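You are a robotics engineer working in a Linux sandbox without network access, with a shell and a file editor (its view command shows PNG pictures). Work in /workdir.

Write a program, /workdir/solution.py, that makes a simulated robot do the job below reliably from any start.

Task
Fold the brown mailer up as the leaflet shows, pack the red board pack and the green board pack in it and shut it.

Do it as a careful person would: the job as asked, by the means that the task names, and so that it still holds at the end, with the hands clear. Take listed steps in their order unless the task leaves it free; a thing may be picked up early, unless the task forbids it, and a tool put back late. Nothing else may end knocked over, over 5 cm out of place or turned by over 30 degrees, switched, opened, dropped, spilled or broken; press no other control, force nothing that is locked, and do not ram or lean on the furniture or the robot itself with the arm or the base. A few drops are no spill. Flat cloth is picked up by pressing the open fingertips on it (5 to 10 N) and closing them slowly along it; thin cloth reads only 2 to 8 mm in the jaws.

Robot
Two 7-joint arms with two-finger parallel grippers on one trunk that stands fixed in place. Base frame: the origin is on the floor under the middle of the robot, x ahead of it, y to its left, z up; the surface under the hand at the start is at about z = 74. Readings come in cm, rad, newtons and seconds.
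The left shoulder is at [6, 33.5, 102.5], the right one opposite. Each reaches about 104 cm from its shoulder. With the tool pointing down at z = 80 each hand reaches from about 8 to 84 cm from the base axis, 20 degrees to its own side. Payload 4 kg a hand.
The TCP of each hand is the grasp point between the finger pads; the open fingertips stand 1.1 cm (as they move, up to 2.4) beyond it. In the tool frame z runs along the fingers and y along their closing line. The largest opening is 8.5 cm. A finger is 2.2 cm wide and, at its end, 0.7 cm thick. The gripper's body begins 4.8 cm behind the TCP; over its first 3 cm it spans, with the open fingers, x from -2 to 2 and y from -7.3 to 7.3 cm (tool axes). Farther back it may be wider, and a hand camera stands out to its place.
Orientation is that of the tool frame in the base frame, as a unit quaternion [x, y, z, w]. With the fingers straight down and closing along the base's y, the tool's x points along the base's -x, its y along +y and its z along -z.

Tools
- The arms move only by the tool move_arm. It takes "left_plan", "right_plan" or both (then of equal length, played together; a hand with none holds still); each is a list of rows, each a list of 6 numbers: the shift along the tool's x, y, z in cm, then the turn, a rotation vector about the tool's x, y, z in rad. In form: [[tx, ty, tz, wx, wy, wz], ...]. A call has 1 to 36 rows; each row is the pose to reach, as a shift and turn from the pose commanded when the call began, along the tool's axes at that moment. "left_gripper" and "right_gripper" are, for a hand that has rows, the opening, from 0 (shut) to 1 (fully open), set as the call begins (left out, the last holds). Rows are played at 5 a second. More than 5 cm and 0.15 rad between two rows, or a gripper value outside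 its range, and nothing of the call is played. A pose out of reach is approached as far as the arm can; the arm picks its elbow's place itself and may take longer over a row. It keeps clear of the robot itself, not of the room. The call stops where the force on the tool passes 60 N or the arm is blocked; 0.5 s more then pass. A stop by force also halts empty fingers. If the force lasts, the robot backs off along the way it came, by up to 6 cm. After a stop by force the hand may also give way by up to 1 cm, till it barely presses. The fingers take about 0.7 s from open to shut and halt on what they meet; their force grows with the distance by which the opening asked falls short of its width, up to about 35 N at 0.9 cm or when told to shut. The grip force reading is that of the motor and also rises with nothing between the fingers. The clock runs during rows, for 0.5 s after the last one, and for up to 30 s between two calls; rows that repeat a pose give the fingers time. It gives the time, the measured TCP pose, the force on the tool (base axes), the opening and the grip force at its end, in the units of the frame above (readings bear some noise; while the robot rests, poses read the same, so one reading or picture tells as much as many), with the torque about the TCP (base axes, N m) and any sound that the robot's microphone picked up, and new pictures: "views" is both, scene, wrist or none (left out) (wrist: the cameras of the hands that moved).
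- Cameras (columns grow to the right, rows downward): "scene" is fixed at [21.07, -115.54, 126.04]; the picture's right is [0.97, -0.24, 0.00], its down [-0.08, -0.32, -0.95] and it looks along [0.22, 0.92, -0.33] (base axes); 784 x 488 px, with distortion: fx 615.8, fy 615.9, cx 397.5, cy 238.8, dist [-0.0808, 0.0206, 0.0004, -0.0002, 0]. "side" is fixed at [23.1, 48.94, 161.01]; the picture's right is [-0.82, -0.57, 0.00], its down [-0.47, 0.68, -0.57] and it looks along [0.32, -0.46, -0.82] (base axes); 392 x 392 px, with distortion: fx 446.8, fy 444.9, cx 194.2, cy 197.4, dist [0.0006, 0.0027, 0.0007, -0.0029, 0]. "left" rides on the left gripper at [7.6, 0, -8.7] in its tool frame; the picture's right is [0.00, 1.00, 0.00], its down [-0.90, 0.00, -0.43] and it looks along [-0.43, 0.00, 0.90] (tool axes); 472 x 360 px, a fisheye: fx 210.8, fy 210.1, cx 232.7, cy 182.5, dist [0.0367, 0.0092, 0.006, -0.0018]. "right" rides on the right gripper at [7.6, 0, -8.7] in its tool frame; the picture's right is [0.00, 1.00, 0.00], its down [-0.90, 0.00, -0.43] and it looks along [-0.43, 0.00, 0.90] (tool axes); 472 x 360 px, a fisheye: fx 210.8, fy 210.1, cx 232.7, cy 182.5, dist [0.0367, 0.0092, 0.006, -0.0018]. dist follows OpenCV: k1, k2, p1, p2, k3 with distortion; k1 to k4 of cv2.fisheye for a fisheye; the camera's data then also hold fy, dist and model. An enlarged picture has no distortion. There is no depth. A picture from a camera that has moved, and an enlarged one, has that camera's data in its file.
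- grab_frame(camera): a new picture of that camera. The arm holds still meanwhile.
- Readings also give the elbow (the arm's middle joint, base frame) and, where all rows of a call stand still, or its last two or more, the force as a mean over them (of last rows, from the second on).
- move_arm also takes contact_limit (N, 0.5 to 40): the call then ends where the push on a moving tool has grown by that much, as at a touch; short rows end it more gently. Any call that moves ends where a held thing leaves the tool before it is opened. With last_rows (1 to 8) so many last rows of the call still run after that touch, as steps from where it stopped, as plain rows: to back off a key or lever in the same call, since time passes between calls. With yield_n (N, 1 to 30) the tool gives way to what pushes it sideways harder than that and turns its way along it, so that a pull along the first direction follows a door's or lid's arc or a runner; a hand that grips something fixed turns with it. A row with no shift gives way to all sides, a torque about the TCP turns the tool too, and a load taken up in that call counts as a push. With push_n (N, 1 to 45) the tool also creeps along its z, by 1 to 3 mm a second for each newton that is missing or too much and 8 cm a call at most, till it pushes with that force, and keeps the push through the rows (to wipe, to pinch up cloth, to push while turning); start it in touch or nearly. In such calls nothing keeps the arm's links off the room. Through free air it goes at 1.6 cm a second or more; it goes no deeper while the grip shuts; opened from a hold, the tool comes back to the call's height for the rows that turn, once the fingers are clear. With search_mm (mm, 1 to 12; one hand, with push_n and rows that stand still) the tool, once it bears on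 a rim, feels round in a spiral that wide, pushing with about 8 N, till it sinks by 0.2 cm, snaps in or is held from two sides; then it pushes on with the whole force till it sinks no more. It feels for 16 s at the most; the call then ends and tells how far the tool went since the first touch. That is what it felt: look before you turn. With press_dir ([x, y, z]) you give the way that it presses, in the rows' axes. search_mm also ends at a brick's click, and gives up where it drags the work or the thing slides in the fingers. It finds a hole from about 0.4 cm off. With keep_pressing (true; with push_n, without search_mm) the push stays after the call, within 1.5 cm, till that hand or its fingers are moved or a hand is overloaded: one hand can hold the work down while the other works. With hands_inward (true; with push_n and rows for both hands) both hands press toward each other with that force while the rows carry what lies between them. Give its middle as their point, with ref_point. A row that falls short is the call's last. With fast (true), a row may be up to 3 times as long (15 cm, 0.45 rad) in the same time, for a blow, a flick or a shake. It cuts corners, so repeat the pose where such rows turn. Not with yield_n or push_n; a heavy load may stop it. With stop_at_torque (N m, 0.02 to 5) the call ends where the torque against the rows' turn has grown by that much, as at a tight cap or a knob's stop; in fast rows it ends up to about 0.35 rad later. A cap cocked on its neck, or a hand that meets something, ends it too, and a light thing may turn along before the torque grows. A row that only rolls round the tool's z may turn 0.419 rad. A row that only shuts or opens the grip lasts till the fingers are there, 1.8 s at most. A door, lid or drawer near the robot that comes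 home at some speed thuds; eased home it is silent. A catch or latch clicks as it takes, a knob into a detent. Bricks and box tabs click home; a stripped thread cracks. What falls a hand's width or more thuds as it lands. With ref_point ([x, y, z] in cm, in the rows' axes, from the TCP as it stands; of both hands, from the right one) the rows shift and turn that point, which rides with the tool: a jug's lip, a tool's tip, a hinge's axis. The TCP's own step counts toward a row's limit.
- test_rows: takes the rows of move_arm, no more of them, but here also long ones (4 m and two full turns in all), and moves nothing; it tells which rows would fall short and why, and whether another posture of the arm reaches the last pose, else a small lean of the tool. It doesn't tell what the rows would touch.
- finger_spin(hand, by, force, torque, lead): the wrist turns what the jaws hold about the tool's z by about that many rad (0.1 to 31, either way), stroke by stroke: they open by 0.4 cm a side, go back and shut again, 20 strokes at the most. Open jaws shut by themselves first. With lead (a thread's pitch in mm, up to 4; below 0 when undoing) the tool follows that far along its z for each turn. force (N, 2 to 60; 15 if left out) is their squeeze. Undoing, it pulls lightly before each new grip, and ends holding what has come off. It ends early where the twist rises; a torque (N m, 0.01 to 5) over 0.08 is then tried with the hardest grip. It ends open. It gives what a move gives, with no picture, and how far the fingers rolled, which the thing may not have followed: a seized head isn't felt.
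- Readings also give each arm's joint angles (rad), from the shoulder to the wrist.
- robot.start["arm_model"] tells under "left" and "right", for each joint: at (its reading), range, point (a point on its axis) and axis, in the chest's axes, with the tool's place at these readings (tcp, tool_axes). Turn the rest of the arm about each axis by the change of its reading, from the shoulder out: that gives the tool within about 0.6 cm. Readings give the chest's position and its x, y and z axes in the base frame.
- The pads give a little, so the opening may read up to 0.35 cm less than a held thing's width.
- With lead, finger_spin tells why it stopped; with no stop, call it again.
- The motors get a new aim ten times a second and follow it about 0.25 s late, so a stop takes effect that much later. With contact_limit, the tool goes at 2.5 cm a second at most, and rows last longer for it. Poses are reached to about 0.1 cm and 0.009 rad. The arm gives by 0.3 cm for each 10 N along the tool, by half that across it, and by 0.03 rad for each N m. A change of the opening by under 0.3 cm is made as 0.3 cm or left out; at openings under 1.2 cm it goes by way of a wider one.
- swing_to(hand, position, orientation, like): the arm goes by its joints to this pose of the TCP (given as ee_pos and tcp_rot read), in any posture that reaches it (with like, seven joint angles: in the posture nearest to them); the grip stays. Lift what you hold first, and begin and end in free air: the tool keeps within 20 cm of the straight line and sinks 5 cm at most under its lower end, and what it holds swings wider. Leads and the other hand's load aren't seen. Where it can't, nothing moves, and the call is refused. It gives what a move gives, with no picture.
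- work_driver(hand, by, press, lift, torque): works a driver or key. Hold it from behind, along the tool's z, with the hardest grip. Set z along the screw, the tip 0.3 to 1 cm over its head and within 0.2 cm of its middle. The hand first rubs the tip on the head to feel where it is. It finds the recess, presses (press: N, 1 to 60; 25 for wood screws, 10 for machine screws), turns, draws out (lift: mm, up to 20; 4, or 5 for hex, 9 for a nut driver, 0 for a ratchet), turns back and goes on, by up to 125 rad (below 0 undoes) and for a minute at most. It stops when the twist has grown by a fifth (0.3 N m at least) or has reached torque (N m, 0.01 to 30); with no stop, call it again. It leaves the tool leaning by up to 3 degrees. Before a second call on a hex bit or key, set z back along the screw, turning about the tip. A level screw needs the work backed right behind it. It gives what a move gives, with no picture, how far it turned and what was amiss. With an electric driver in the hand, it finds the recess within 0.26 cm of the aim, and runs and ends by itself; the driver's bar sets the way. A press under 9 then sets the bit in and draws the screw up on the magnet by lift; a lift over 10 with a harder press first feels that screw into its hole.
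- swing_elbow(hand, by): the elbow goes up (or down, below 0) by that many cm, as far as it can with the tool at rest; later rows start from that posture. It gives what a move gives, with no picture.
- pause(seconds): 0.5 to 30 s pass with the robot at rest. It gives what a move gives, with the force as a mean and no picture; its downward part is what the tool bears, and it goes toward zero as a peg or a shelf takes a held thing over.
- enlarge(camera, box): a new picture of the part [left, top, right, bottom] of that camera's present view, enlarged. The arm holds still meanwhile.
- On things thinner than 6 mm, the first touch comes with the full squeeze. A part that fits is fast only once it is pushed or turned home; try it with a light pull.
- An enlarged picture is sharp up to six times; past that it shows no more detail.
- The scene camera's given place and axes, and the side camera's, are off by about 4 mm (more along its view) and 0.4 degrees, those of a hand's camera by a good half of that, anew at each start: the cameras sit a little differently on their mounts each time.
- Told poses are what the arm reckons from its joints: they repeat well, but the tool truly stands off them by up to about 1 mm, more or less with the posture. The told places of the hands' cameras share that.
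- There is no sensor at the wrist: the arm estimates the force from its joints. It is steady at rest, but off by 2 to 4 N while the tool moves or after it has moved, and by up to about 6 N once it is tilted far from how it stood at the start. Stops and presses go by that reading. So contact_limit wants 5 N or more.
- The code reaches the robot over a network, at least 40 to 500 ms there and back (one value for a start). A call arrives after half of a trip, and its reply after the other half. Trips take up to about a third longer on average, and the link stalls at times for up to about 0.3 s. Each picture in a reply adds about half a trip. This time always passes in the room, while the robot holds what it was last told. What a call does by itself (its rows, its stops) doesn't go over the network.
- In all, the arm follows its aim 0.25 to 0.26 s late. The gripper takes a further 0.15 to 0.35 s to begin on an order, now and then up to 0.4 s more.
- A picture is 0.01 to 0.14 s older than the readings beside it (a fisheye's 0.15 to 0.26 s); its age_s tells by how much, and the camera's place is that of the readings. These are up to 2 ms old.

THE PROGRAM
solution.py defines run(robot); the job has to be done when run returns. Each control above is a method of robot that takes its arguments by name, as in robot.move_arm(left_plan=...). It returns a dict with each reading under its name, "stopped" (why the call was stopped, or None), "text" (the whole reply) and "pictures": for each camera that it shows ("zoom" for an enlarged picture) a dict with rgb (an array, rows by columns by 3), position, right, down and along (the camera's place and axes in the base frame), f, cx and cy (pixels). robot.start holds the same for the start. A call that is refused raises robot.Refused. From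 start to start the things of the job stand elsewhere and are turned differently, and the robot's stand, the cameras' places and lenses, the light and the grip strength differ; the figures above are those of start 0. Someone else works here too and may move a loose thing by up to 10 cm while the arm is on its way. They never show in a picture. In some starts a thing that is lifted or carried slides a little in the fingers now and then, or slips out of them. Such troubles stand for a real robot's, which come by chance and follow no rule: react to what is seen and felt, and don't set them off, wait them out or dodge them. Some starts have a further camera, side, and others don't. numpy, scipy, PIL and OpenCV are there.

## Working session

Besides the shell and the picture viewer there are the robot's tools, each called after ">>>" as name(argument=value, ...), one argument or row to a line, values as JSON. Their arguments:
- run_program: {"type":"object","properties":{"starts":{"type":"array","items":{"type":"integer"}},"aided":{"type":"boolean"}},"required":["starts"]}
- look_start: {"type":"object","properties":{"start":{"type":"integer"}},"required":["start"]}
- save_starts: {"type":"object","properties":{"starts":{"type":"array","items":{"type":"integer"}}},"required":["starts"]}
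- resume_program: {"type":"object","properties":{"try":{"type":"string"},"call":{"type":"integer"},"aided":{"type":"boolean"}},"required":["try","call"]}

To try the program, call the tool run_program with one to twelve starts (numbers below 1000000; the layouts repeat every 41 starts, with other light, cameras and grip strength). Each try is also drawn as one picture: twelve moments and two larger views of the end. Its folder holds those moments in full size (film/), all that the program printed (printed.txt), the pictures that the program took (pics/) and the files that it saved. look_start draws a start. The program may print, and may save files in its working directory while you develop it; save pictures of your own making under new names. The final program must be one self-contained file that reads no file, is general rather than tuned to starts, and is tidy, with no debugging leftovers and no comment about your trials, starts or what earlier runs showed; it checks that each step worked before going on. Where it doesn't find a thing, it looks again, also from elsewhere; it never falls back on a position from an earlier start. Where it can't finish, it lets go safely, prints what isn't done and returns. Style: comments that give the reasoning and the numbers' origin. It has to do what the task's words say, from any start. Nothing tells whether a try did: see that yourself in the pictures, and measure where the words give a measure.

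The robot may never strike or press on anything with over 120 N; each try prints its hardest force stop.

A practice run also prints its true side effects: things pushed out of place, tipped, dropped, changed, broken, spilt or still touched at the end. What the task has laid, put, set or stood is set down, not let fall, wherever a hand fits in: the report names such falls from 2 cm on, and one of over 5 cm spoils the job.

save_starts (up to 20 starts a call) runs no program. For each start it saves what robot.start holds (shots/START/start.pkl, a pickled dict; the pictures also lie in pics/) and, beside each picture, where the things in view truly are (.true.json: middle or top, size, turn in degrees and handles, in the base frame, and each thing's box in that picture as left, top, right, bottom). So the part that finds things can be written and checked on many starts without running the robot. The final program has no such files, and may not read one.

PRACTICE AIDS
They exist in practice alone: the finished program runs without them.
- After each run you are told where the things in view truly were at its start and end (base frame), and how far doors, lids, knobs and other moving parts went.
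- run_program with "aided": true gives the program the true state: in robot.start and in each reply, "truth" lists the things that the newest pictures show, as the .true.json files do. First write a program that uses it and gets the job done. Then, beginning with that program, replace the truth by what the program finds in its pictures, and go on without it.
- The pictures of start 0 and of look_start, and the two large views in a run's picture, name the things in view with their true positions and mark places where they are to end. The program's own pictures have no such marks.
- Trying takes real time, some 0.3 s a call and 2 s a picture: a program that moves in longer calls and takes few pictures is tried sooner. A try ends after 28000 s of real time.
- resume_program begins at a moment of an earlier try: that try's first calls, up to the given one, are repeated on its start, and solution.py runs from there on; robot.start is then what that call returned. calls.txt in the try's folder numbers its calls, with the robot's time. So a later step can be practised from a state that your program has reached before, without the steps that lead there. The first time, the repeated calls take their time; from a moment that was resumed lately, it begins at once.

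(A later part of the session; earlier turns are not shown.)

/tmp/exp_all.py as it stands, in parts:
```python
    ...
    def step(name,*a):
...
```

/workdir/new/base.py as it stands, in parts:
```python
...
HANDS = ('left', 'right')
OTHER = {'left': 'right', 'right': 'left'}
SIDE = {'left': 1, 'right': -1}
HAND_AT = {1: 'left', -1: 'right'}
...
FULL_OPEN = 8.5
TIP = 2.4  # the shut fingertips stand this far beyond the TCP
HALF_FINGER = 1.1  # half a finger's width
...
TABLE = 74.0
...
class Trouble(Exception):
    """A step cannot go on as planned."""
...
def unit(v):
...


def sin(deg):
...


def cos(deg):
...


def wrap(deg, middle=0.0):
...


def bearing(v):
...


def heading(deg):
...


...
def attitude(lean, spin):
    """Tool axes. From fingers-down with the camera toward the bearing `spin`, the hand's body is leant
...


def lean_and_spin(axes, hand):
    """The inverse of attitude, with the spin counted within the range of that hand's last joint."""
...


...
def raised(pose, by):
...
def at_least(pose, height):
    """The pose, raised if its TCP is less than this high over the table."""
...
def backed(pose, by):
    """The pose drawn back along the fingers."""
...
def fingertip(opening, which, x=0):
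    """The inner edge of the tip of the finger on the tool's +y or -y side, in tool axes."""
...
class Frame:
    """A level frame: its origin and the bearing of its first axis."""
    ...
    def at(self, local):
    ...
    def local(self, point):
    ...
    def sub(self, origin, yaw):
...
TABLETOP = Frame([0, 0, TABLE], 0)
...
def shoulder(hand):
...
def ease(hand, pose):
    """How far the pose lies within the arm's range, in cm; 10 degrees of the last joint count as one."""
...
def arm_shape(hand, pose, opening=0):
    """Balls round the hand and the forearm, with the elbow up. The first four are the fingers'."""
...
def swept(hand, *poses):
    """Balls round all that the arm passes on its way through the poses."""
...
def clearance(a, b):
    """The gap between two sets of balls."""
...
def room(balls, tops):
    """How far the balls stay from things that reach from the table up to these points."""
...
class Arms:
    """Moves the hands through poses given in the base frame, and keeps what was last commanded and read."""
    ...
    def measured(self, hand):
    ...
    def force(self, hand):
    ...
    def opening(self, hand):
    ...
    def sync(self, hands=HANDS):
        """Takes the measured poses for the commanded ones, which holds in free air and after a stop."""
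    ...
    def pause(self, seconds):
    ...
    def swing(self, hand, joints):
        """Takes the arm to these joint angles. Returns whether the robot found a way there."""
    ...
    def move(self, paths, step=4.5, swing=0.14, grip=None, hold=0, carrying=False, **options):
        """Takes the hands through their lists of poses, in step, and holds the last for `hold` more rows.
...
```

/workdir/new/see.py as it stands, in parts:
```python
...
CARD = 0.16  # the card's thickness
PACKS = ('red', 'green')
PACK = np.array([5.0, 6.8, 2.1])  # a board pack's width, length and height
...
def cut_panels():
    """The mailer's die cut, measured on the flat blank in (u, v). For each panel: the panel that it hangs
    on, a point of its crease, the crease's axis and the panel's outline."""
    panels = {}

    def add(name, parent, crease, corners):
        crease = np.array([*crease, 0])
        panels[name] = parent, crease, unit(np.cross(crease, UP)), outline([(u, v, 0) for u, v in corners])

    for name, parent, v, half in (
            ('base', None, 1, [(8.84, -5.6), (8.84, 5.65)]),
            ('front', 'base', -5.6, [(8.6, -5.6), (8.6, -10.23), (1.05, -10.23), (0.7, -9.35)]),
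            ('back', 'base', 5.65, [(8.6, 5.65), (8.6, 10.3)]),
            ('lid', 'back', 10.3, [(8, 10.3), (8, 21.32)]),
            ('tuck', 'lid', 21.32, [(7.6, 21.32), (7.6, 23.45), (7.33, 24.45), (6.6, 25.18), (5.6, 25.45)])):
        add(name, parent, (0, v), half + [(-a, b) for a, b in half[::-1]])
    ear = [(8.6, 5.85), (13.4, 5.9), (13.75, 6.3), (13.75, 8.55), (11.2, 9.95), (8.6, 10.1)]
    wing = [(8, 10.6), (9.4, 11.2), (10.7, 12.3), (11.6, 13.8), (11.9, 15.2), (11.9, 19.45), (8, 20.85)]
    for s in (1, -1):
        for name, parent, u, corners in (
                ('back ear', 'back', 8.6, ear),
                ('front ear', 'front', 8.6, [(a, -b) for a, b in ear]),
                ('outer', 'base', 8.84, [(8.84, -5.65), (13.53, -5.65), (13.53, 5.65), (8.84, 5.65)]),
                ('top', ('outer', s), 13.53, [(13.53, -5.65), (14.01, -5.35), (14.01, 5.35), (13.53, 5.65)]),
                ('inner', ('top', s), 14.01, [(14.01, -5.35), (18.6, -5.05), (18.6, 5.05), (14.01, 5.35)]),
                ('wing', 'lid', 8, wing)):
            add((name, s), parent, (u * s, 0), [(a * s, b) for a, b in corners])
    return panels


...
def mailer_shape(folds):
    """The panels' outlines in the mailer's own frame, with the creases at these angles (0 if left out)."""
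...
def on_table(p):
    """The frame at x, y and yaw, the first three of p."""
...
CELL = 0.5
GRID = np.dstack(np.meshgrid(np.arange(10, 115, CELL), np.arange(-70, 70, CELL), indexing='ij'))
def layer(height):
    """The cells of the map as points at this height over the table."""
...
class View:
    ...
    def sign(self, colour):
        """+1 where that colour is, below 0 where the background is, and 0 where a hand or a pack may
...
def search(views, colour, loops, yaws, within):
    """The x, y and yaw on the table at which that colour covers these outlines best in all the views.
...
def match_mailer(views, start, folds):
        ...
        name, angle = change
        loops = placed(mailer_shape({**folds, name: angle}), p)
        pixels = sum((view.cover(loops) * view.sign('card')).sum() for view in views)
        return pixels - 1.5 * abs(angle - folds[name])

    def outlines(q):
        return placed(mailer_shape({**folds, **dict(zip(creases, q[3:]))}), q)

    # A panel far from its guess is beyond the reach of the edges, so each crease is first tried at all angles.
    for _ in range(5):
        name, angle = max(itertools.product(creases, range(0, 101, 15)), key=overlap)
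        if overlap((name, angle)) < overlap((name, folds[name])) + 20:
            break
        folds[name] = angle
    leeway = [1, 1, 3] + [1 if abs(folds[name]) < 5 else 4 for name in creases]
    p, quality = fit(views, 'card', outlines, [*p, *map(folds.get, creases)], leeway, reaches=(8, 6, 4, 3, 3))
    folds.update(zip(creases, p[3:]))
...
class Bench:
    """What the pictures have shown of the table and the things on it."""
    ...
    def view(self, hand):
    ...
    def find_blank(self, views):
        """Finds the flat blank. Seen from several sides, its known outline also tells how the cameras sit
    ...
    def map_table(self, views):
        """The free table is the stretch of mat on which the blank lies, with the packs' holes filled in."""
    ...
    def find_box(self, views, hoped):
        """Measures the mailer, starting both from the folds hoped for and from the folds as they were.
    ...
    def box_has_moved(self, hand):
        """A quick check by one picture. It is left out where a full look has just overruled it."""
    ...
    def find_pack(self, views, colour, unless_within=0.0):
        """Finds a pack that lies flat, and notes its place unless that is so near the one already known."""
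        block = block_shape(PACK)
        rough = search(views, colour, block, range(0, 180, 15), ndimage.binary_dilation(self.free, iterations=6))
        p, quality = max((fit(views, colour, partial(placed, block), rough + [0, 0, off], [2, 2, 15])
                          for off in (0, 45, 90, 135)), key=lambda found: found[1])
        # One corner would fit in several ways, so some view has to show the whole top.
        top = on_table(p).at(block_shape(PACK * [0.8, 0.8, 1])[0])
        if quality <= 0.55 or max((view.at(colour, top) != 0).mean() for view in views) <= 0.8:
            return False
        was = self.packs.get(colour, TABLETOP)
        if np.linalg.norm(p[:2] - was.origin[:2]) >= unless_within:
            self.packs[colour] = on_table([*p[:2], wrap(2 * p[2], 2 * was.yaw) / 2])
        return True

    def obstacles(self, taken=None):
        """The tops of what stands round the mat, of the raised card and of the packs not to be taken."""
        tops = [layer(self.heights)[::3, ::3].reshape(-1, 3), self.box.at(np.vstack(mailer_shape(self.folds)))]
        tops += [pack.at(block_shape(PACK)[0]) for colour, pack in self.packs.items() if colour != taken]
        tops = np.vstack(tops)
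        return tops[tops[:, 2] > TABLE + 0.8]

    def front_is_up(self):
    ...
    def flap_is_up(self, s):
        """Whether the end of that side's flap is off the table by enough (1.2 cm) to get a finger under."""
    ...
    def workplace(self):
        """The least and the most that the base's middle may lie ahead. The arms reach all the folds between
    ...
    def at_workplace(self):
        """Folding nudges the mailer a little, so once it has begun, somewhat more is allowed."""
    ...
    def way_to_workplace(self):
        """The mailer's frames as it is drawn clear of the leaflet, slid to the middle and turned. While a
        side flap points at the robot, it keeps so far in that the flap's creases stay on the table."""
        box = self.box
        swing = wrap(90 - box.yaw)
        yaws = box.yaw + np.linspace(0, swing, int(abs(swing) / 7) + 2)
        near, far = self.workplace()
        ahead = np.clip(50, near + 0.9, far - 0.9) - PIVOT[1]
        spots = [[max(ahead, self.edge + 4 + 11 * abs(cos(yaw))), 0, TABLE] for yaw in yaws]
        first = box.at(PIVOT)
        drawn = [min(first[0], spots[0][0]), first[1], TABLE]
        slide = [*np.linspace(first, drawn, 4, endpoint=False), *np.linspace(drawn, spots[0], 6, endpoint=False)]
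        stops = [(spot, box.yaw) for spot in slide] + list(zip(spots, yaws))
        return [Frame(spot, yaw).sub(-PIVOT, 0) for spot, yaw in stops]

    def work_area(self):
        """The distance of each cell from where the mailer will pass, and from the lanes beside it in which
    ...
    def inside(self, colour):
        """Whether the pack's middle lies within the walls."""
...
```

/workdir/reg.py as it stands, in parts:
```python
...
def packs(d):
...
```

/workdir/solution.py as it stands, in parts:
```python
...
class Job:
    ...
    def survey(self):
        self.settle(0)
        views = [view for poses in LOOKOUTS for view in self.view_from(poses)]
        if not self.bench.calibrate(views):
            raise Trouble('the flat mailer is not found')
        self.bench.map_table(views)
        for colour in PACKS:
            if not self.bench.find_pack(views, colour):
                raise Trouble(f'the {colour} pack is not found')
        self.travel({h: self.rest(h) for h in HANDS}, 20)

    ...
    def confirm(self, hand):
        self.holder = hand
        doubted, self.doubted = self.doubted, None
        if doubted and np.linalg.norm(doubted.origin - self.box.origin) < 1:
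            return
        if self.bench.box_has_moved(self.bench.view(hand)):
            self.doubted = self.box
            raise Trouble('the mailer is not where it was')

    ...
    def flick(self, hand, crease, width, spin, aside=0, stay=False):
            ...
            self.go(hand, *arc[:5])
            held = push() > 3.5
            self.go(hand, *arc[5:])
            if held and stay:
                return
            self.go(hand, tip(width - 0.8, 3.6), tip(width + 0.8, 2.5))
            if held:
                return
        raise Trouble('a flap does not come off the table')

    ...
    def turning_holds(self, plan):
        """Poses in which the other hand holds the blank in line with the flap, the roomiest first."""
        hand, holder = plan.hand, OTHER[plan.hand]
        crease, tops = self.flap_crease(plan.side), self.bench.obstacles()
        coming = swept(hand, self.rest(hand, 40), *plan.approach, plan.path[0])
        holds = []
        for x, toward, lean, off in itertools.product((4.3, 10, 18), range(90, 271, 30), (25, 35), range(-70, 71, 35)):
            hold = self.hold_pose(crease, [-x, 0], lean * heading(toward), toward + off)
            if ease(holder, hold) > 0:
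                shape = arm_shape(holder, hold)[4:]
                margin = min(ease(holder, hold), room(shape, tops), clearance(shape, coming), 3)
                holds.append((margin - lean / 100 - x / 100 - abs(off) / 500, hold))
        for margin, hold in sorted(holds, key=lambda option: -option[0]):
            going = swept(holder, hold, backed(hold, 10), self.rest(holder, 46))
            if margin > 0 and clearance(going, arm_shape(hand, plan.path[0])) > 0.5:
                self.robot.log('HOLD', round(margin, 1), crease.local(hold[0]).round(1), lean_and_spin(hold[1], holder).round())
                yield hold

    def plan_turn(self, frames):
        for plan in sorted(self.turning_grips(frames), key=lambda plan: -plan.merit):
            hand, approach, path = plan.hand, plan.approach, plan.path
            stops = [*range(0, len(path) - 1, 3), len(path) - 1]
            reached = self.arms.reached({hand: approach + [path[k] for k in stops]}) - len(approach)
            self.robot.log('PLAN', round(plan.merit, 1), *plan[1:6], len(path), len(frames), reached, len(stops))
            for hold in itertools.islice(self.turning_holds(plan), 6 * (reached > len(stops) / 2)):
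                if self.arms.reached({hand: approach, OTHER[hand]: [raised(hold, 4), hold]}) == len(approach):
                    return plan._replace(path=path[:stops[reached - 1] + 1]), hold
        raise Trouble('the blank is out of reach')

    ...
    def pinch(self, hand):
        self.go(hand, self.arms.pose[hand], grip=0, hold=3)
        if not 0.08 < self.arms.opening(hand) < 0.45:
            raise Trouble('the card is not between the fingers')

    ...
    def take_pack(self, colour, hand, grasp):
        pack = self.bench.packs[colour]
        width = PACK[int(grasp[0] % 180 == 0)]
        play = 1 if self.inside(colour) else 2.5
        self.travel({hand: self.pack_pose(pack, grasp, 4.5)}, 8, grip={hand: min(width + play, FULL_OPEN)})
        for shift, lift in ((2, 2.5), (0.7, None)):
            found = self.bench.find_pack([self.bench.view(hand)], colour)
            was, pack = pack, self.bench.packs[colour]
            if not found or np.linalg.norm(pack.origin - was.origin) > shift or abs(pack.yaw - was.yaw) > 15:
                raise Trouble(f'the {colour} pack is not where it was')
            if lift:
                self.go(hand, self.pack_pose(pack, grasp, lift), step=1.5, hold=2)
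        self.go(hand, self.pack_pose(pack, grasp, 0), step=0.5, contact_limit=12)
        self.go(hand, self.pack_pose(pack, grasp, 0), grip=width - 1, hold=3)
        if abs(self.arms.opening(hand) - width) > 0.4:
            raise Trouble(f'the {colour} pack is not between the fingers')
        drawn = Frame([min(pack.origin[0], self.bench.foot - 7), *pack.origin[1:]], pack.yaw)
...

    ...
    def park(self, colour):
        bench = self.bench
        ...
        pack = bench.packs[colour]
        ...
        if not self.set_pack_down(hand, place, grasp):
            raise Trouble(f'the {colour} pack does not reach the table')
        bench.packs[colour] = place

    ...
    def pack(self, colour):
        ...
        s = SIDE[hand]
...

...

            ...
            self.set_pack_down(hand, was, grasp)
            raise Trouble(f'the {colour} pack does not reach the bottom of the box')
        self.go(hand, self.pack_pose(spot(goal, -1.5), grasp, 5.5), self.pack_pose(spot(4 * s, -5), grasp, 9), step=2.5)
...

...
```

```bash
cd /workdir/new && python3 - <<'EOF'
s=open('see.py').read()
def rep(a,b):
    global s
    assert s.count(a)==1,a
    s=s.replace(a,b)
rep("    # A panel far from its guess is beyond the reach of the edges, so each crease is first tried at all angles.",
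    "    # A panel far from its guess is beyond the edges' reach, so each crease is first tried at all angles.")
rep("""        rough = search(views, colour, block, range(0, 180, 15), ndimage.binary_dilation(self.free, iterations=6))
""","""        anywhere = ndimage.binary_dilation(self.free, iterations=6)
        rough = search(views, colour, block, range(0, 180, 15), anywhere)
""")
rep("""        tops = [layer(self.heights)[::3, ::3].reshape(-1, 3), self.box.at(np.vstack(mailer_shape(self.folds)))]
""","""        tops = [layer(self.heights)[::3, ::3].reshape(-1, 3), *map(self.box.at, mailer_shape(self.folds))]
""")
rep("""        slide = [*np.linspace(first, drawn, 4, endpoint=False), *np.linspace(drawn, spots[0], 6, endpoint=False)]
""","""        slide = [*np.linspace(first, drawn, 5)[:-1], *np.linspace(drawn, spots[0], 7)[:-1]]
""")
open('see.py','w').write(s)
EOF
cat > job.py <<'EOF'


# ------------------------------------------------------------------------------------------ general skills

POSTURE = np.array([10, 18, 0, 90, 0, 72, -40])  # joint angles: elbow up, fingers down before the shoulder
# With the cameras facing out, ahead and back in turn, these views cover the table and its near edge.
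LOOKOUTS = [{hand: TABLETOP.pose([x, 22 * s, 28], [0, 0], spin * s) for hand, s in SIDE.items()}
            for x, spin in ((48, 90), (56, -20), (42, -160))]


def rest(hand, out=26):
    """A waiting pose, higher than the upright lid."""
    return TABLETOP.pose([50, out * SIDE[hand], 20], [0, 0], 30 * SIDE[hand])


def hold_pose(frame, place, lean, spin):
    """Shut fingers with their lowest corner on flat card at `place`."""
    axes = attitude(lean, spin)
    corner = [-HALF_FINGER * np.sign(axes[2, 0]), -0.35 * np.sign(axes[2, 1]), TIP]
    return frame.pose([*place, CARD], lean, spin, corner)


class Skills:
    """What all the steps share: getting about, and holding down, lifting and gripping card. A `crease` is a
    frame on a crease of a flat panel, with its x toward the panel's free edge."""

    def __init__(self, arms, bench):
        self.arms, self.bench = arms, bench

    @property
    def box(self):
        return self.bench.box

    def go_both(self, paths, **options):
        why = self.arms.move(paths, **options)
        if why:
            raise Trouble(why)

    def go(self, hand, *poses, grip=None, **options):
        self.go_both({hand: poses}, grip=None if grip is None else {hand: grip}, **options)

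    def travel(self, goals, over, grip=None):
        """Through free air: up till the fingertips are `over` the table, across, and down to the goals."""
        self.go_both({hand: [at_least(self.arms.pose[hand], over + TIP), at_least(goal, over + TIP), goal]
                      for hand, goal in goals.items()}, grip=grip, hold=1)
        self.arms.sync(goals)

    def confirm(self, holder):
        """Someone may have moved the mailer while the hand that is to steady it was on its way."""
        self.arms.holder = holder
        if self.bench.box_has_moved(holder):
            raise Trouble('the mailer is not where it was')

    def press(self, holder, pose, force=20):
        """Holds the card down with twice the force that is needed to lift a flap. Arm and fingers give by
        about 1 cm for 18 N, and so keep up the push while the other hand works."""
        self.go(holder, raised(pose, 0.3), raised(pose, -0.3), step=0.7)
        for _ in range(3):
            missing = force - self.arms.force(holder)[2]
            if abs(missing) < 4:
                return self.confirm(holder)
            self.go(holder, raised(self.arms.pose[holder], -missing / 18), step=0.5)
        raise Trouble('the card cannot be held down')

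    def flick(self, hand, crease, width, spin, aside=0):
        """Lifts a flat panel, under which no finger fits. The side of the shut fingertips pushes on its cut
        edge with some 10 N and then rises about the crease, and friction takes the edge along. Bent to 56
        degrees, the panel stays about 30 degrees up. The other hand holds the blank in line with the push."""
        corner = [-HALF_FINGER * cos(spin), 0, TIP]

        def tip(x, z):
            return crease.pose([x, 0, z], [-1, aside], spin, corner)

        def push():
            return (self.arms.force(hand) - idle) @ crease.axes[:, 0]

        for _ in range(4):
            self.go(hand, tip(width + 0.8, 0.6))
            idle = self.arms.force(hand)
            # The card is hardly thicker than the arm is exact, so the fingers feel for the table first.
            self.go(hand, tip(width + 0.8, -0.25), step=0.5)
            p, axes = self.arms.measured(hand)
            floor = max(crease.local(p + axes @ corner)[2], -0.15)
            # Sideways, arm and fingers give by about 1 cm for 22 N.
            r = width - 0.5
            self.go(hand, tip(width + 0.3, floor - 0.12), tip(r, floor - 0.12), step=0.5)
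            for _ in range(3):
                if push() <= 8:
                    r -= min(0.3, (10.5 - push()) / 22)
                    self.go(hand, tip(r, floor - 0.12))
            arc = [tip(r * cos(a), floor - 0.08 + (r - a / 300) * sin(a))
                   for a in (3, 7, 12, 18, 25, 32, 40, 48, 56)]
            self.go(hand, *arc[:5])
            lifted = push() > 3.5  # had the edge slipped off, the push would be gone
            self.go(hand, *arc[5:])
            self.go(hand, tip(width - 0.8, 3.6), tip(width + 0.8, 2.5))
            if lifted:
                return
        raise Trouble('a flap does not come off the table')

    def scoop(self, hand, crease, spin, slant=0):
        """Slides the lower finger under a lifted panel, and closes the fingers loosely about it."""
        gap = 4.0
        lower = fingertip(gap, sin(spin), -HALF_FINGER * np.sign(slant))

        def tip(x, z, lean):
            return crease.pose([x, 0, z], [lean, 0], spin, lower, slant)

        self.go(hand, tip(7.4, 4, 30), grip=gap)
        self.go(hand, tip(6, 1.5, 34), tip(5.2, 0.25, 34), step=1.5)
        self.go(hand, tip(3.9, 0.25, 34), tip(3, 0.3, 30), step=0.8)
        self.go(hand, tip(2.6, 0.3, 24), grip=1.2, hold=2)

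    def pinch(self, hand):
        """Shuts the fingers; one thickness of card reads 0.2 cm between them."""
        self.go(hand, self.arms.pose[hand], grip=0, hold=3)
        if not 0.08 < self.arms.opening(hand) < 0.45:
            raise Trouble('the card is not between the fingers')

    def let_wall_go(self, hand, pose):
        self.go(hand, pose, grip=2.2, hold=2)
        self.go(hand, raised(pose, 5), step=1.5)


# --------------------------------------------------------------------------------------- turning the blank

SIDE_FLAP = 4.54  # the width of the panel that becomes a side's inner wall
Grip = namedtuple('Grip', 'merit side hand flick_spin spin slant approach path')


class Turning(Skills):
    """Brings the mailer to the workplace. Fingers slide on card as easily as card does on the mat, so it
    cannot be dragged by pressing on it: a flap is lifted as a handle, and the blank slides along under it."""

    def flap_crease(self, s):
        """The last crease of a side flap, at a place where the finger beside it misses the table's edge."""
        return max((self.box.sub([14.01 * s, v, 0], 90 - 90 * s) for v in (0, 3, -3)),
                   key=lambda crease: min(abs(crease.at([5, 0, 0])[0] - self.bench.edge), 1.2))

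    def grips(self, frames):
        """The ways to take a side flap, each with as much of the way as its arm can go. A flap that is up
        already counts most, since the other one has to stay flat for the hand that holds the back wall's
        fold; then come the length of the way, the room to spare and an upright hand."""
        box, tops = self.box, self.bench.obstacles()
        for s, hand, flick_spin, spin, slant in itertools.product(
                (1, -1), HANDS, (0, 180), (90, -90), (0, 22, -22)):
            crease = self.flap_crease(s)
            flick = crease.pose([5, 0, 0], [0, 0], flick_spin)
            scoop = crease.pose([7, 0, 2], [34, 0], spin, slant=slant)
            p, axes = crease.pose([0.75, 0, 2.3], [22, 0], spin, slant=slant)
            carried = [(frame.at(box.local(p)), frame.axes @ box.axes.T @ axes) for frame in frames]
            path = list(itertools.takewhile(lambda pose: ease(hand, pose) > 0, carried))
            margin = min(ease(hand, flick), ease(hand, scoop), room(arm_shape(hand, scoop)[4:], tops), 3)
            twist = abs(lean_and_spin(flick[1], hand) - lean_and_spin(scoop[1], hand))[2]
            if path and margin > -1 and twist < 120:
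                merit = (25 * self.bench.flap_is_up(s) + len(path) + 8 * (len(path) == len(frames))
                         + 4 * margin - abs(slant) / 2)
                yield Grip(merit, s, hand, flick_spin, spin, slant, [raised(flick, 4), flick, scoop], path)

    def holds(self, grip):
        """Poses in which the other hand holds the blank in line with the flap, the roomiest first."""
        hand, holder = grip.hand, OTHER[grip.hand]
        crease, tops = self.flap_crease(grip.side), self.bench.obstacles()
        coming = swept(hand, rest(hand, 40), *grip.approach, grip.path[0])
        options = []
        for x, toward, lean, off in itertools.product(
                (4.3, 10, 18), range(90, 271, 30), (25, 35), range(-70, 71, 35)):
            hold = hold_pose(crease, [-x, 0], lean * heading(toward), toward + off)
            if ease(holder, hold) > 0:
                shape = arm_shape(holder, hold)[4:]
                margin = min(ease(holder, hold), room(shape, tops), clearance(shape, coming), 3)
                options.append((margin - lean / 100 - x / 100 - abs(off) / 500, hold))
        for margin, hold in sorted(options, key=lambda option: -option[0]):
            going = swept(holder, hold, backed(hold, 10), rest(holder, 46))
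            if margin > 0 and clearance(going, arm_shape(hand, grip.path[0])) > 0.5:
                yield hold

    def choose(self, frames):
        """The best grip and hold of which the robot itself confirms that it can make them and go at least
        half of the grip's way."""
        for grip in sorted(self.grips(frames), key=lambda grip: -grip.merit):
            hand, approach, path = grip.hand, grip.approach, grip.path
            stops = [*range(0, len(path) - 1, 3), len(path) - 1]
            reached = self.arms.reached({hand: approach + [path[k] for k in stops]}) - len(approach)
            if reached <= len(stops) / 2:
                continue
            for hold in itertools.islice(self.holds(grip), 6):
                if self.arms.reached({hand: approach, OTHER[hand]: [raised(hold, 4), hold]}) == len(approach):
                    return grip._replace(path=path[:stops[reached - 1] + 1]), hold
        raise Trouble('the blank is out of reach')

    def turn_blank(self):
        """One grip's worth of the way to the workplace."""
        frames = self.bench.way_to_workplace()
        self.travel({hand: rest(hand, 40) for hand in HANDS}, 20)
        grip, hold = self.choose(frames)
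        hand, holder, path, crease = grip.hand, OTHER[grip.hand], grip.path, self.flap_crease(grip.side)
        self.travel({holder: raised(hold, 1.5)}, 4, grip={holder: 0})
        self.press(holder, hold)
        self.travel({hand: crease.pose([6.5, 0, 4], [0, 0], grip.flick_spin)}, 4, grip={hand: 0})
        if not self.bench.flap_is_up(grip.side):
            self.flick(hand, crease, SIDE_FLAP, grip.flick_spin)
        self.scoop(hand, crease, grip.spin, grip.slant)
        self.go(hand, path[0], step=0.8)
        self.pinch(hand)
        self.bench.folds['inner', grip.side] = 32  # where it springs back to from the 68 degrees in the grip
        self.go(holder, raised(hold, 2), backed(hold, 10), rest(holder, 46))
        self.go(hand, *path, step=2.5, carrying=True)
        self.bench.box = frames[len(path) - 1]
        self.go(hand, path[-1], grip=3.5, hold=2)
        self.go(hand, backed(path[-1], 3))

    def slide_back(self):
        """Once the front wall stands, it is the handle for a mailer that has been pushed out of place."""
        s = 1 if self.box.origin[1] > 0 else -1
        hand = HAND_AT[s]
        frames = self.bench.way_to_workplace()
        path = [frame.pose([3.5 * s, -5.7, 2.7], [0, 8], 90 - 90 * s) for frame in frames]
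        self.travel({hand: raised(path[0], 4)}, 8, grip={hand: 2.6})
        self.confirm(hand)
        self.go(hand, path[0], step=1.5)
        self.pinch(hand)
        self.go(hand, *path, step=2, carrying=True)
        self.let_wall_go(hand, path[-1])
        self.bench.box = frames[-1]


# ------------------------------------------------------------------------------------------------- folding

SLACK = 13  # a crease may be seen this far short of its angle; the later steps take that up
TUCK = 48  # the tuck flap is creased only so far, to keep it out of the way of the hands with the packs
LID_HINGE = np.array([5.8, 4.73])  # in v and z, with the back wall upright
LID = 11.02  # from the lid's hinge to the tuck flap's crease


class Folding(Skills):
    """The leaflet's steps, at the workplace. In each one hand steadies the mailer while the other folds, and
    both lean apart with their cameras outward. A crease keeps about 0.6 of the angle to which it was bent,
    so what is to stand square is bent to some 150 degrees and held there for a few seconds."""

    def front_wall(self):
        s = 1 if self.box.origin[1] > 0 else -1
        hand, holder = HAND_AT[s], HAND_AT[-s]
        crease = self.box.sub([2.6 * s, -5.6, 0], -90)  # beside the thumb notch
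        hold = hold_pose(self.box, [2 * s, 4.5], [-18 * s, 22], 90 + 90 * s)

        def tip(x, z):
            return crease.pose([x, 0, z], [0, 0], 0, [-HALF_FINGER, 0, TIP])

        self.travel({holder: raised(hold, 1.5), hand: tip(5.5, 2)}, 8, grip={hand: 0, holder: 0})
        self.press(holder, hold)
        if self.bench.folds['front'] < 20:
            self.flick(hand, crease, 4.63, 0)
        # The fingertips take the lifted edge upright, and push the wall on over at 3.5 cm from its crease.
        up = [tip(4.4 * cos(a), 4.4 * sin(a) - 0.8) for a in (20, 30, 40, 50)]
        over = [tip(3.5 * cos(a) + CARD / 2, 3.5 * sin(a) + 0.1) for a in (90, 105, 120, 133, 145, 156)]
        self.go(hand, tip(5.3, 0.2), tip(4.35, 0.2), *up, tip(1.5, 2.9), *over, step=1)
        self.arms.pause(6)
        self.go(hand, tip(-2.6, 2.4), tip(-1.2, 3.4), tip(1.5, 3.8), tip(2, 7), step=1.5)

    def back_wall(self):
        """The back wall carries the lid, whose end overhangs the table. The fingers go under that end and
        raise the whole sheet, then slide down its back to bend the wall itself. The lid sweeps over the base
        meanwhile, so the other hand holds a side flap that is still flat."""
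        s = -1 if self.bench.flap_is_up(1) else 1
        hand, holder = HAND_AT[-s], HAND_AT[s]
        crease = self.box.sub([4.3 * s, 5.65, 0], 90)  # near the holder, lest the push spin the blank
        hold = hold_pose(self.box, [13 * s, -1.5], [35 * s, 0], 90 - 90 * s)

        def tip(x, z, lean, across=0):
            return crease.pose([x, across * s, z], [lean, 0], -90 * s, [0, 0.7 * s, 2.3])

        def under(a, lean, deep=2):
            """The sheet's end, raised by the angle a, rests `deep` up the back of the fingers."""
            r = 20.0 - a / 75
            return tip(r * cos(a) - deep * sin(lean), r * sin(a) - deep * cos(lean), lean, 7.5)

        self.travel({holder: raised(hold, 1.5), hand: tip(20.6, 2, 28, 7.5)}, 8, grip={hand: 0, holder: 0})
        self.press(holder, hold)
        self.go(hand, tip(20.4, -1.3, 28, 7.5), under(0, 28, 1.5), step=1.5)
        self.go(hand, under(5, 29, 1.5), under(10, 30, 1.5), under(20, 31, 1.7), under(30, 34), step=2)
        self.go(hand, under(40, 39), under(50, 45), under(60, 52), under(66, 57), step=2)
        self.go(hand, tip(4.6, 9, 57), tip(1.2, 3.5, 57), step=2)
        self.go(hand, *[tip(3.3 * cos(a) + CARD / 2, 3.3 * sin(a) + 0.1, lean)
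                        for a, lean in ((90, 50), (105, 42), (120, 35), (133, 28), (145, 22), (158, 18))])
        self.arms.pause(6)
        self.go(hand, tip(-2.3, 2.4, 28), tip(-1.2, 3.3, 40), tip(1, 3.3, 55), tip(5, 4, 55), step=1.5)
        self.go_both({hand: [tip(11, 8, 35)], holder: [raised(hold, 1), backed(raised(hold, 1), 8)]})

    def base_hold(self, s):
        """Where the other side's hand presses the base down while side s is folded."""
        return hold_pose(self.box, [-4.2 * s, -0.8], [-22 * s, -7], 90 + 90 * s)

    def ear_sweep(self, s, end):
        """The fingertips' way round an ear's upright crease, at the back (end = 1) or the front (-1). They
        push low on the ear, where that tips its wall least, and the hand leans clear of walls and lid."""
        angles = [-42, -25, 0, 25, 45, 65, 90, 110, 124, 135]
        radii = np.interp(angles, [-42, -25, 25, 90], [4.7, 4.1, 3.9, 3.3])
        heights = np.interp(angles, [-25, 45, 140], [1.4, 1.85, 1.2])
        outward = np.interp(angles, [25, 65, 110, 140], [37, 31, 18, 12])
        forward = np.interp(angles, [-25, 0, 65, 90], [-6, -6, 20, 24] if end > 0 else [14, 12, 3, 3])
        return [self.box.pose([s * (8.6 + r * cos(a)), end * (5.7 - r * sin(a)), z], [s * out, -ahead], -90)
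                for a, r, z, out, ahead in zip(angles, radii, heights, outward, forward)]

    def ears(self, s):
        hand, holder, hold = HAND_AT[s], HAND_AT[-s], self.base_hold(s)
        folds = self.bench.folds
        ends = [end for end, ear in ((1, 'back ear'), (-1, 'front ear')) if folds[ear, s] < 90 - SLACK]
        for end in ends:
            sweep = self.ear_sweep(s, end)
            before = backed(sweep[0], 2)
            if end == ends[0]:
                self.travel({holder: raised(hold, 1.5), hand: before}, 7.5, grip={hand: 0, holder: 0})
                self.press(holder, hold)
            else:
                self.travel({hand: before}, 7.5)
            self.go(hand, sweep[0], step=2.5)
            self.go(hand, *sweep[1:], hold=16, step=1.5)
            # A stroke along the ear's upper edge then seats it on the base and draws its wall upright.
            seat = [self.box.pose([8.6 * s, v * end, z], [4 * s, -26 if end > 0 else 3], -90,
                                  [HALF_FINGER * end, 0, TIP])
                    for v, z in ((4.3, 6.2), (4.2, 4.55), (3.0, 4.3), (3.0, 6.2))]
            self.go(hand, sweep[7], sweep[5], raised(sweep[5], 4.5), seat[0], step=1.5)
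            self.go(hand, *seat[1:3], step=0.45, hold=2)
            self.go(hand, seat[3])

    def side_wall(self, s):
        """A side flap is a chain of outer wall, narrow top and inner wall. Its three creases are bent
        first, which leaves it a hook; the hook is then rolled over the ears and squeezed home."""
        hand, holder, hold = HAND_AT[s], HAND_AT[-s], self.base_hold(s)
        crease = self.box.sub([8.84 * s, -0.8, 0], 90 - 90 * s)
        spin, aside = -90 * s, -6 * s  # the camera faces the front, and the hand leans off the lid

        def outer(x, z, lean, gap=4.3):
            """The tip of the outer finger at (x, z)."""
            return crease.pose([x, 0, z], [lean, aside], spin, fingertip(gap, -s))

        self.travel({holder: raised(hold, 1.5)}, 8, grip={holder: 0})
        self.press(holder, hold, 28)
        if self.bench.folds['top', s] < 45:
            self.bend_hook(s, crease, spin, aside, [outer(7, 9, 30, 1.2), outer(8, 4, 55, 1.2)])
        else:
            self.travel({hand: outer(8, 4, 55, 1.2)}, 9, grip={hand: 1.2})
        # The outer finger slides under the outer wall and raises it, while the inner one passes over it.
        self.go(hand, outer(7.5, 1.2, 55), grip=4.3, hold=2)
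        self.go(hand, outer(4, 1.3, 55), outer(3, 1.8, 55), outer(2, 2.8, 55), outer(0.4, 3.6, 50), step=1)
        # As the hand comes upright, sinks and closes, the inner finger takes the inner wall down and in.
        self.go(hand, outer(0.3, 3.6, 15), outer(0.25, 2.6, 8), step=0.5, swing=0.09)
        for gap, z in ((3.5, 2.0), (2.7, 0.35), (2.0, 0.35), (1.3, 0.45)):
            self.go(hand, outer(0.15, z, gap, gap), grip=gap, step=0.5, hold=1)
        # The finished wall is 0.65 cm thick. Squeezed and pressed down, its two tabs click into the base.
        self.go(hand, *[outer(0.1, z, 0, 0.65) for z in (0.45, 0.45, 0.7)], grip=0, hold=2)
        self.go(hand, outer(0.1, 0.3, 0, 0.65))
        self.go(hand, self.arms.pose[hand], grip=2.5, hold=2)
        self.go(hand, raised(self.arms.pose[hand], 6))

    def bend_hook(self, s, crease, spin, aside, way_out):
        """Bends all three creases of a side flap with its inner wall as the handle."""
        hand, last_crease = HAND_AT[s], crease.sub([5.17, 0, 0], 0)

        def handle(foot, angle, deep=0.9):
            """The inner wall, pinched to within `deep` of its crease at `foot` (x, z), at this angle."""
            x, z = foot + deep * heading(angle)
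            return crease.pose([x, 0, z + CARD / 2], [90 - angle, aside], spin)

        def lifted(outer_angle, angle=115):
            return handle(4.7 * heading(outer_angle), angle, 0.4)

        self.travel({hand: crease.pose([12.5, 0, 4], [0, aside], 0)}, 7, grip={hand: 0})
        if not self.bench.flap_is_up(s):
            self.flick(hand, last_crease, SIDE_FLAP, 0, aside)
        self.scoop(hand, last_crease, spin)
        self.go(hand, *[handle([5.12, 0.18], angle) for angle in (75, 95)], step=0.7)
        self.pinch(hand)
        # The top is too narrow to take hold of. It is rolled up by pushing the inner wall in and down.
        feet = [4.9, 0.35], [4.6, 0.5], [4.3, 0.5], [4.05, 0.45], [3.85, 0.2], [3.8, -0.1], [3.85, -0.4]
        self.go(hand, *map(handle, feet, (100, 104, 108, 111, 114, 116, 116)))
        self.arms.pause(5)
        self.go(hand, lifted(10, 108), lifted(20, 110), lifted(35), step=1)
        self.go(hand, lifted(50), lifted(62), lifted(75), step=1, hold=8)
        # The hook is let go where it no longer pulls, so that it does not jump.
        slack = handle(4.75 * heading(45), 112, 0.4)
        self.go(hand, lifted(60), slack, step=1)
        self.go(hand, slack, grip=1.3, hold=2)
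        self.go(hand, backed(handle(5.12 * heading(45), 108), 4.6), *way_out, step=2)

    def lid_flaps(self, s):
        """The wing of that side and, after the second wing, the tuck flap. The other hand grips the
        finished wall of its own side, since a push high on the lid would tip the box."""
        holder = HAND_AT[-s]
        hold = self.box.pose([-8.6 * s, -2.6, 2], [0, -15], -90)
        self.travel({holder: raised(hold, 4.5)}, 8, grip={holder: 2.4})
        self.confirm(holder)
        self.go(holder, hold, step=1.5)
        self.go(holder, hold, grip=0, hold=3)
        if self.bench.folds['wing', s] < 90 - SLACK:
            self.wing(s)
        if s < 0 and self.bench.folds['tuck'] < TUCK - SLACK:
            self.tuck_flap(s)
        self.let_wall_go(holder, hold)

    def wing(self, s):
        """The upright lid gives way to a mere push, so the wing is turned between fingers that are nearly
        shut. That gets it half way; then it is squeezed flat against the lid, and springs back to square."""
        hand = HAND_AT[s]

        def fork(angle, z=12.2, r=2.5):
            radial = np.array([s * cos(angle), -sin(angle)])
            return self.box.pose([*([8 * s, LID_HINGE[0]] + r * radial), z], 12 * radial, bearing(radial))

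        def astride(u, gap=2.6):
            """One finger behind the lid, and the other before the wing."""
            return self.box.pose([u * s, 6.2, 12.7], [0, 0], 90 - 90 * s, fingertip(gap, -s))

        now = self.bench.folds['wing', s]
        if now < 45:
            self.travel({hand: fork(now, r=7.5)}, 12, grip={hand: 4.5})
            self.go(hand, fork(now), step=1.5)
            self.go(hand, fork(now), grip=0.6, hold=2)
            self.go(hand, *[fork(angle) for angle in range(15, 121, 15) if angle > now], hold=6)
            self.go(hand, fork(100), fork(80), fork(62))
            self.go(hand, fork(62), grip=2.6, hold=1)
            self.go(hand, fork(62, z=16), step=2)
        self.travel({hand: astride(12.5)}, 16, grip={hand: 2.6})
        self.go(hand, astride(6), step=0.7)
        self.go(hand, astride(6), astride(6, 1.9), grip=1.3, hold=14)
        self.go(hand, astride(6), grip=2.6, hold=2)
        self.go(hand, astride(12), step=1.5)

    def tuck_flap(self, s):
        """Turns the flap between nearly shut fingers that come at 45 degrees from the side and above. The
        lid is leant back meanwhile, which keeps the hand high."""
        hand, box = HAND_AT[s], self.box

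        def fork(lid, bend, out=1.9):
            """The fingertips `out` from the crease, with the lid and the flap bent by these angles."""
            flap = np.array([0, *heading(90 + lid + bend)])
            z, x = -unit(flap + [s, 0, 0]), unit(flap - [s, 0, 0])
            axes = box.axes @ np.column_stack([x, np.cross(z, x), z])
            return backed((box.at([0, *(LID_HINGE + LID * heading(90 + lid))] + out * flap), axes), TIP)

        now = self.bench.folds['tuck']
        self.travel({hand: fork(-2, now, 6.5)}, 22, grip={hand: 7})
        self.go(hand, fork(-2, now), step=1.5)
        self.go(hand, fork(-2, now), grip=0.6, hold=3)
        self.go(hand, fork(-12, 30), fork(-22, 65), fork(-25, 100), step=1, hold=10)
        self.go(hand, fork(-10, 75), fork(8, 52), step=1)
        self.go(hand, fork(8, 52), grip=3.5, hold=2)
        self.go(hand, fork(8, 52, 7), step=1.5)

    def shut(self):
        """The open fingers straddle the tuck flap's crease, one behind the lid and one before the flap. They
        take the lid down and bend the flap past square just as its edge comes to the front wall, so that it
        goes in behind it. The finger on the lid then presses it home."""
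        hand, holder, box = 'left', 'right', self.box
        gap, u = 5.0, 2.8  # beside the thumb notch

        def cradle(lid, bend, on_flap=2.6):
            on_lid = -on_flap * cos(bend) + np.sqrt(gap**2 - (on_flap * sin(bend))**2)
            crease = LID_HINGE + LID * heading(90 + lid)
            front = crease + on_flap * heading(90 + lid + bend) + CARD / 2 * heading(lid + bend)
            back = crease - on_lid * heading(90 + lid) + CARD / 2 * heading(lid)
            return box.pose([u, *front], [0, min(-bearing(back - front), 40)], 0, fingertip(gap, 1))

        # The holder bears on the outer edge of its wall, clear of the wing that slides down inside.
        hold = box.pose([-8.92, -2.5, 4.85], [-28, 0], 180, [-0.5, 0, TIP])
        self.travel({holder: raised(hold, 1.5)}, 8, grip={holder: 0})
        self.press(holder, hold, 14)
        way = list(map(cradle, (-12, 0, 12, 24, 36, 46, 55, 62), (52, 54, 60, 68, 80, 94, 106, 107)))
        self.travel({hand: backed(way[0], 2)}, 22, grip={hand: gap})
        self.go(hand, way[0])
        self.go(hand, *way[1:], step=0.8)
        self.go(hand, cradle(69, 106), cradle(74, 105), step=0.5)
        home = box.pose([u, -1.8, 4.5], [0, 3], 0, fingertip(gap, -1))
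        self.go(hand, raised(home, 1.5), step=0.5)
        self.go(hand, home, step=0.4, hold=8)
        self.go(hand, raised(home, 5), step=1.5)
        self.go(holder, backed(hold, 5), step=1.5)


# ------------------------------------------------------------------------------------------------- packing

# A grasp is the hand's spin against the pack and its lean about the closing line. Into the box a pack goes
# held by its width, with the hand leaning away from the lid; to be moved aside it may be held in any way.
PACKING_GRASPS = ((90, 15), (-90, 15))
ALL_GRASPS = tuple(itertools.product((90, -90, 0, 180), (15, 0, -15, 30, -30)))


def pack_pose(pack, grasp, lift=0):
    """The hand about a pack that is `lift` over this frame, with the fingertips 0.3 cm above its bottom."""
    spin, lean = grasp
    place = [0.4, 0, 0.3 + HALF_FINGER * abs(sin(lean)) + lift]
    return pack.sub([0, 0, 0], spin).pose(place, [lean, 0], 0, fingertip(PACK[0], 0))


class Packing(Skills):
    """Moves packs out of the way of the folding, and into the box."""

    def choose_grasp(self, colour, grasps):
        """The hand, the grasp and its margin in cm from obstacles and from the limits of the arm."""
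        pack, tops = self.bench.packs[colour], self.bench.obstacles(colour)
        hand = 'left' if pack.origin[1] > self.box.origin[1] / 2 else 'right'

        def margin(grasp):
            pose = pack_pose(pack, grasp)
            return min(room(arm_shape(hand, pose, 7.5), tops), ease(hand, pose), 1.5)

        def awkwardness(spin, lean):
            """Taken by its length, a pack leaves the open fingers little play."""
            return abs(wrap(pack.yaw + spin)) / 300 + abs(lean - 15) / 100 + 0.8 * (spin % 180 == 0)

        grasp = max(grasps, key=lambda grasp: margin(grasp) - awkwardness(*grasp))
        return hand, grasp, margin(grasp)

    def well_placed(self, colour, spare):
        """Whether the pack is clear of the work by half its diagonal and can be taken for packing."""
        cell = tuple(np.round((self.bench.packs[colour].origin[:2] - GRID[0, 0]) / CELL).astype(int))
        margin = min(self.bench.work_area()[cell] - 4.2, self.choose_grasp(colour, PACKING_GRASPS)[2])
        return margin > spare or self.bench.inside(colour)

    def take(self, colour, hand, grasp):
        """Grips the pack and lifts it just off the table."""
        pack = self.bench.packs[colour]
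        width = PACK[int(grasp[0] % 180 == 0)]
        play = 1 if self.bench.inside(colour) else 2.5
        self.travel({hand: pack_pose(pack, grasp, 4.5)}, 8, grip={hand: min(width + play, FULL_OPEN)})
        # Someone may move the pack while the hand comes down. The first picture corrects the aim; the
        # second, from just above it, shows that it is still there.
        pack = self.look_again(colour, hand, 2)
        self.go(hand, pack_pose(pack, grasp, 2.5), step=1.5, hold=2)
        pack = self.look_again(colour, hand, 0.7)
        self.go(hand, pack_pose(pack, grasp), step=0.5, contact_limit=12)
        self.go(hand, pack_pose(pack, grasp), grip=width - 1, hold=3)
        if abs(self.arms.opening(hand) - width) > 0.4:
            raise Trouble(f'the {colour} pack is not between the fingers')
        # It is drawn away from the leaflet before the hand turns it.
        drawn = Frame([min(pack.origin[0], self.bench.foot - 7), *pack.origin[1:]], pack.yaw)
        self.go(hand, pack_pose(pack, grasp, 1.2), pack_pose(drawn, grasp, 1.2), step=2.5, carrying=True)

    def look_again(self, colour, hand, within):
        """The pack's frame by a picture from this hand, if it lies `within` of where it was last seen."""
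        was = self.bench.packs[colour]
        found = self.bench.find_pack([self.bench.view(hand)], colour)
        pack = self.bench.packs[colour]
        if not found or np.linalg.norm(pack.origin - was.origin) > within or abs(pack.yaw - was.yaw) > 15:
            raise Trouble(f'the {colour} pack is not where it was')
        return pack

    def set_down(self, hand, place, grasp):
        """Lowers the pack till it touches, since it may have slid in the fingers, and lets it go. If it
        touches higher than it can have slid, it has met something else, and is kept."""
        goal = pack_pose(place, grasp)
        above = raised(goal, min(2.5, self.arms.pose[hand][0][2] - goal[0][2]))
        self.arms.move({hand: [above, goal]}, step=0.45, carrying=True, contact_limit=12)
        if self.arms.pose[hand][0][2] > goal[0][2] + 1.7:
            return False
        self.go(hand, self.arms.pose[hand], grip=self.arms.grip[hand] + 1.6, hold=2)
        self.go(hand, raised(goal, 2.5), step=1.5)
        return True

    def move_aside(self, colour):
        """Sets the pack on the nearest place that is clear of the work, well on the mat, clear of the
        leaflet, in easy reach on its hand's side and a hand's width from the other pack."""
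        bench = self.bench
        hand, grasp, _ = self.choose_grasp(colour, ALL_GRASPS)
        pack = bench.packs[colour]
        other = next(frame for name, frame in bench.packs.items() if name != colour)
        x, y = GRID[..., 0], GRID[..., 1]

        def distance(point):
            return np.linalg.norm(GRID - point[:2], axis=2)

        margin = np.min([bench.work_area() - 6, ndimage.distance_transform_edt(bench.free) * CELL - 5,
                         bench.foot - 9 - x, x - 32, 59 - distance(shoulder(hand)), SIDE[hand] * y,
                         distance(other.origin) - 14], axis=0)
        score = np.minimum(margin, 0.5) - 0.02 * distance(pack.origin)
        place = on_table([*GRID.reshape(-1, 2)[score.argmax()], pack.yaw])
        self.take(colour, hand, grasp)
        self.go(hand, pack_pose(place, grasp, 1.2), step=2.5, carrying=True)
        if not self.set_down(hand, place, grasp):
            raise Trouble(f'the {colour} pack does not reach the table')
        bench.packs[colour] = place

    def pack(self, colour):
        """The packs lie side by side with their length along v, and a finger's room between them. A pack
        travels low, rises beside the box, and crosses the wall with 2 cm to spare in case it has slid."""
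        bench = self.bench
        hand, grasp, _ = self.choose_grasp(colour, PACKING_GRASPS)
        s = SIDE[hand]
        goal = 3.3 * s
        for other in PACKS:
            if other != colour and bench.inside(other):
                taken = self.box.local(bench.packs[other].origin)[0]
                goal = -np.sign(taken) * np.clip(6.6 - abs(taken), 3.3, 4.2)

        def spot(u, v):
            return self.box.sub([u, v, CARD], -90 - grasp[0])

        def over(u, v, lift):
            return pack_pose(spot(u, v), grasp, lift)

        was = bench.packs[colour]
        way = [over(16 * s, -2.5, 1.2), over(14 * s, -2.5, 6.8), over(goal, -1.9, 6.8), over(goal, -0.9, 4.8)]
        self.take(colour, hand, grasp)
        if not bench.inside(colour):
            self.go(hand, *way, step=2.5, carrying=True)
        if not self.set_down(hand, spot(goal, -0.2), grasp):
            self.go(hand, *way[::-1], pack_pose(was, grasp, 1.2), step=2.5, carrying=True)
            self.set_down(hand, was, grasp)
            raise Trouble(f'the {colour} pack does not reach the bottom of the box')
        self.go(hand, over(goal, -1.5, 5.5), over(4 * s, -5, 9), step=2.5)
        bench.packs[colour] = spot(goal, -0.2)


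# ------------------------------------------------------------------------------------------------- the job

TRIES = 5
SIDE_NAME = {1: 'right', -1: 'left'}
# What it is called, what does it, what tells that it is done, the creases' angles that it should leave,
# and the pack that it moves.
Step = namedtuple('Step', 'what act done angles pack', defaults=(None, {}, None))


class Job(Skills):
    """Takes the steps in their order, looks after each, and repeats what has not taken."""

    def __init__(self, robot):
        super().__init__(Arms(robot), Bench(robot))
        self.turning, self.folding, self.packing = (
            skill(self.arms, self.bench) for skill in (Turning, Folding, Packing))
        self.failures = Trouble, robot.Refused
        self.tries, self.clicks = Counter(), Counter()

    def settle(self, leeway):
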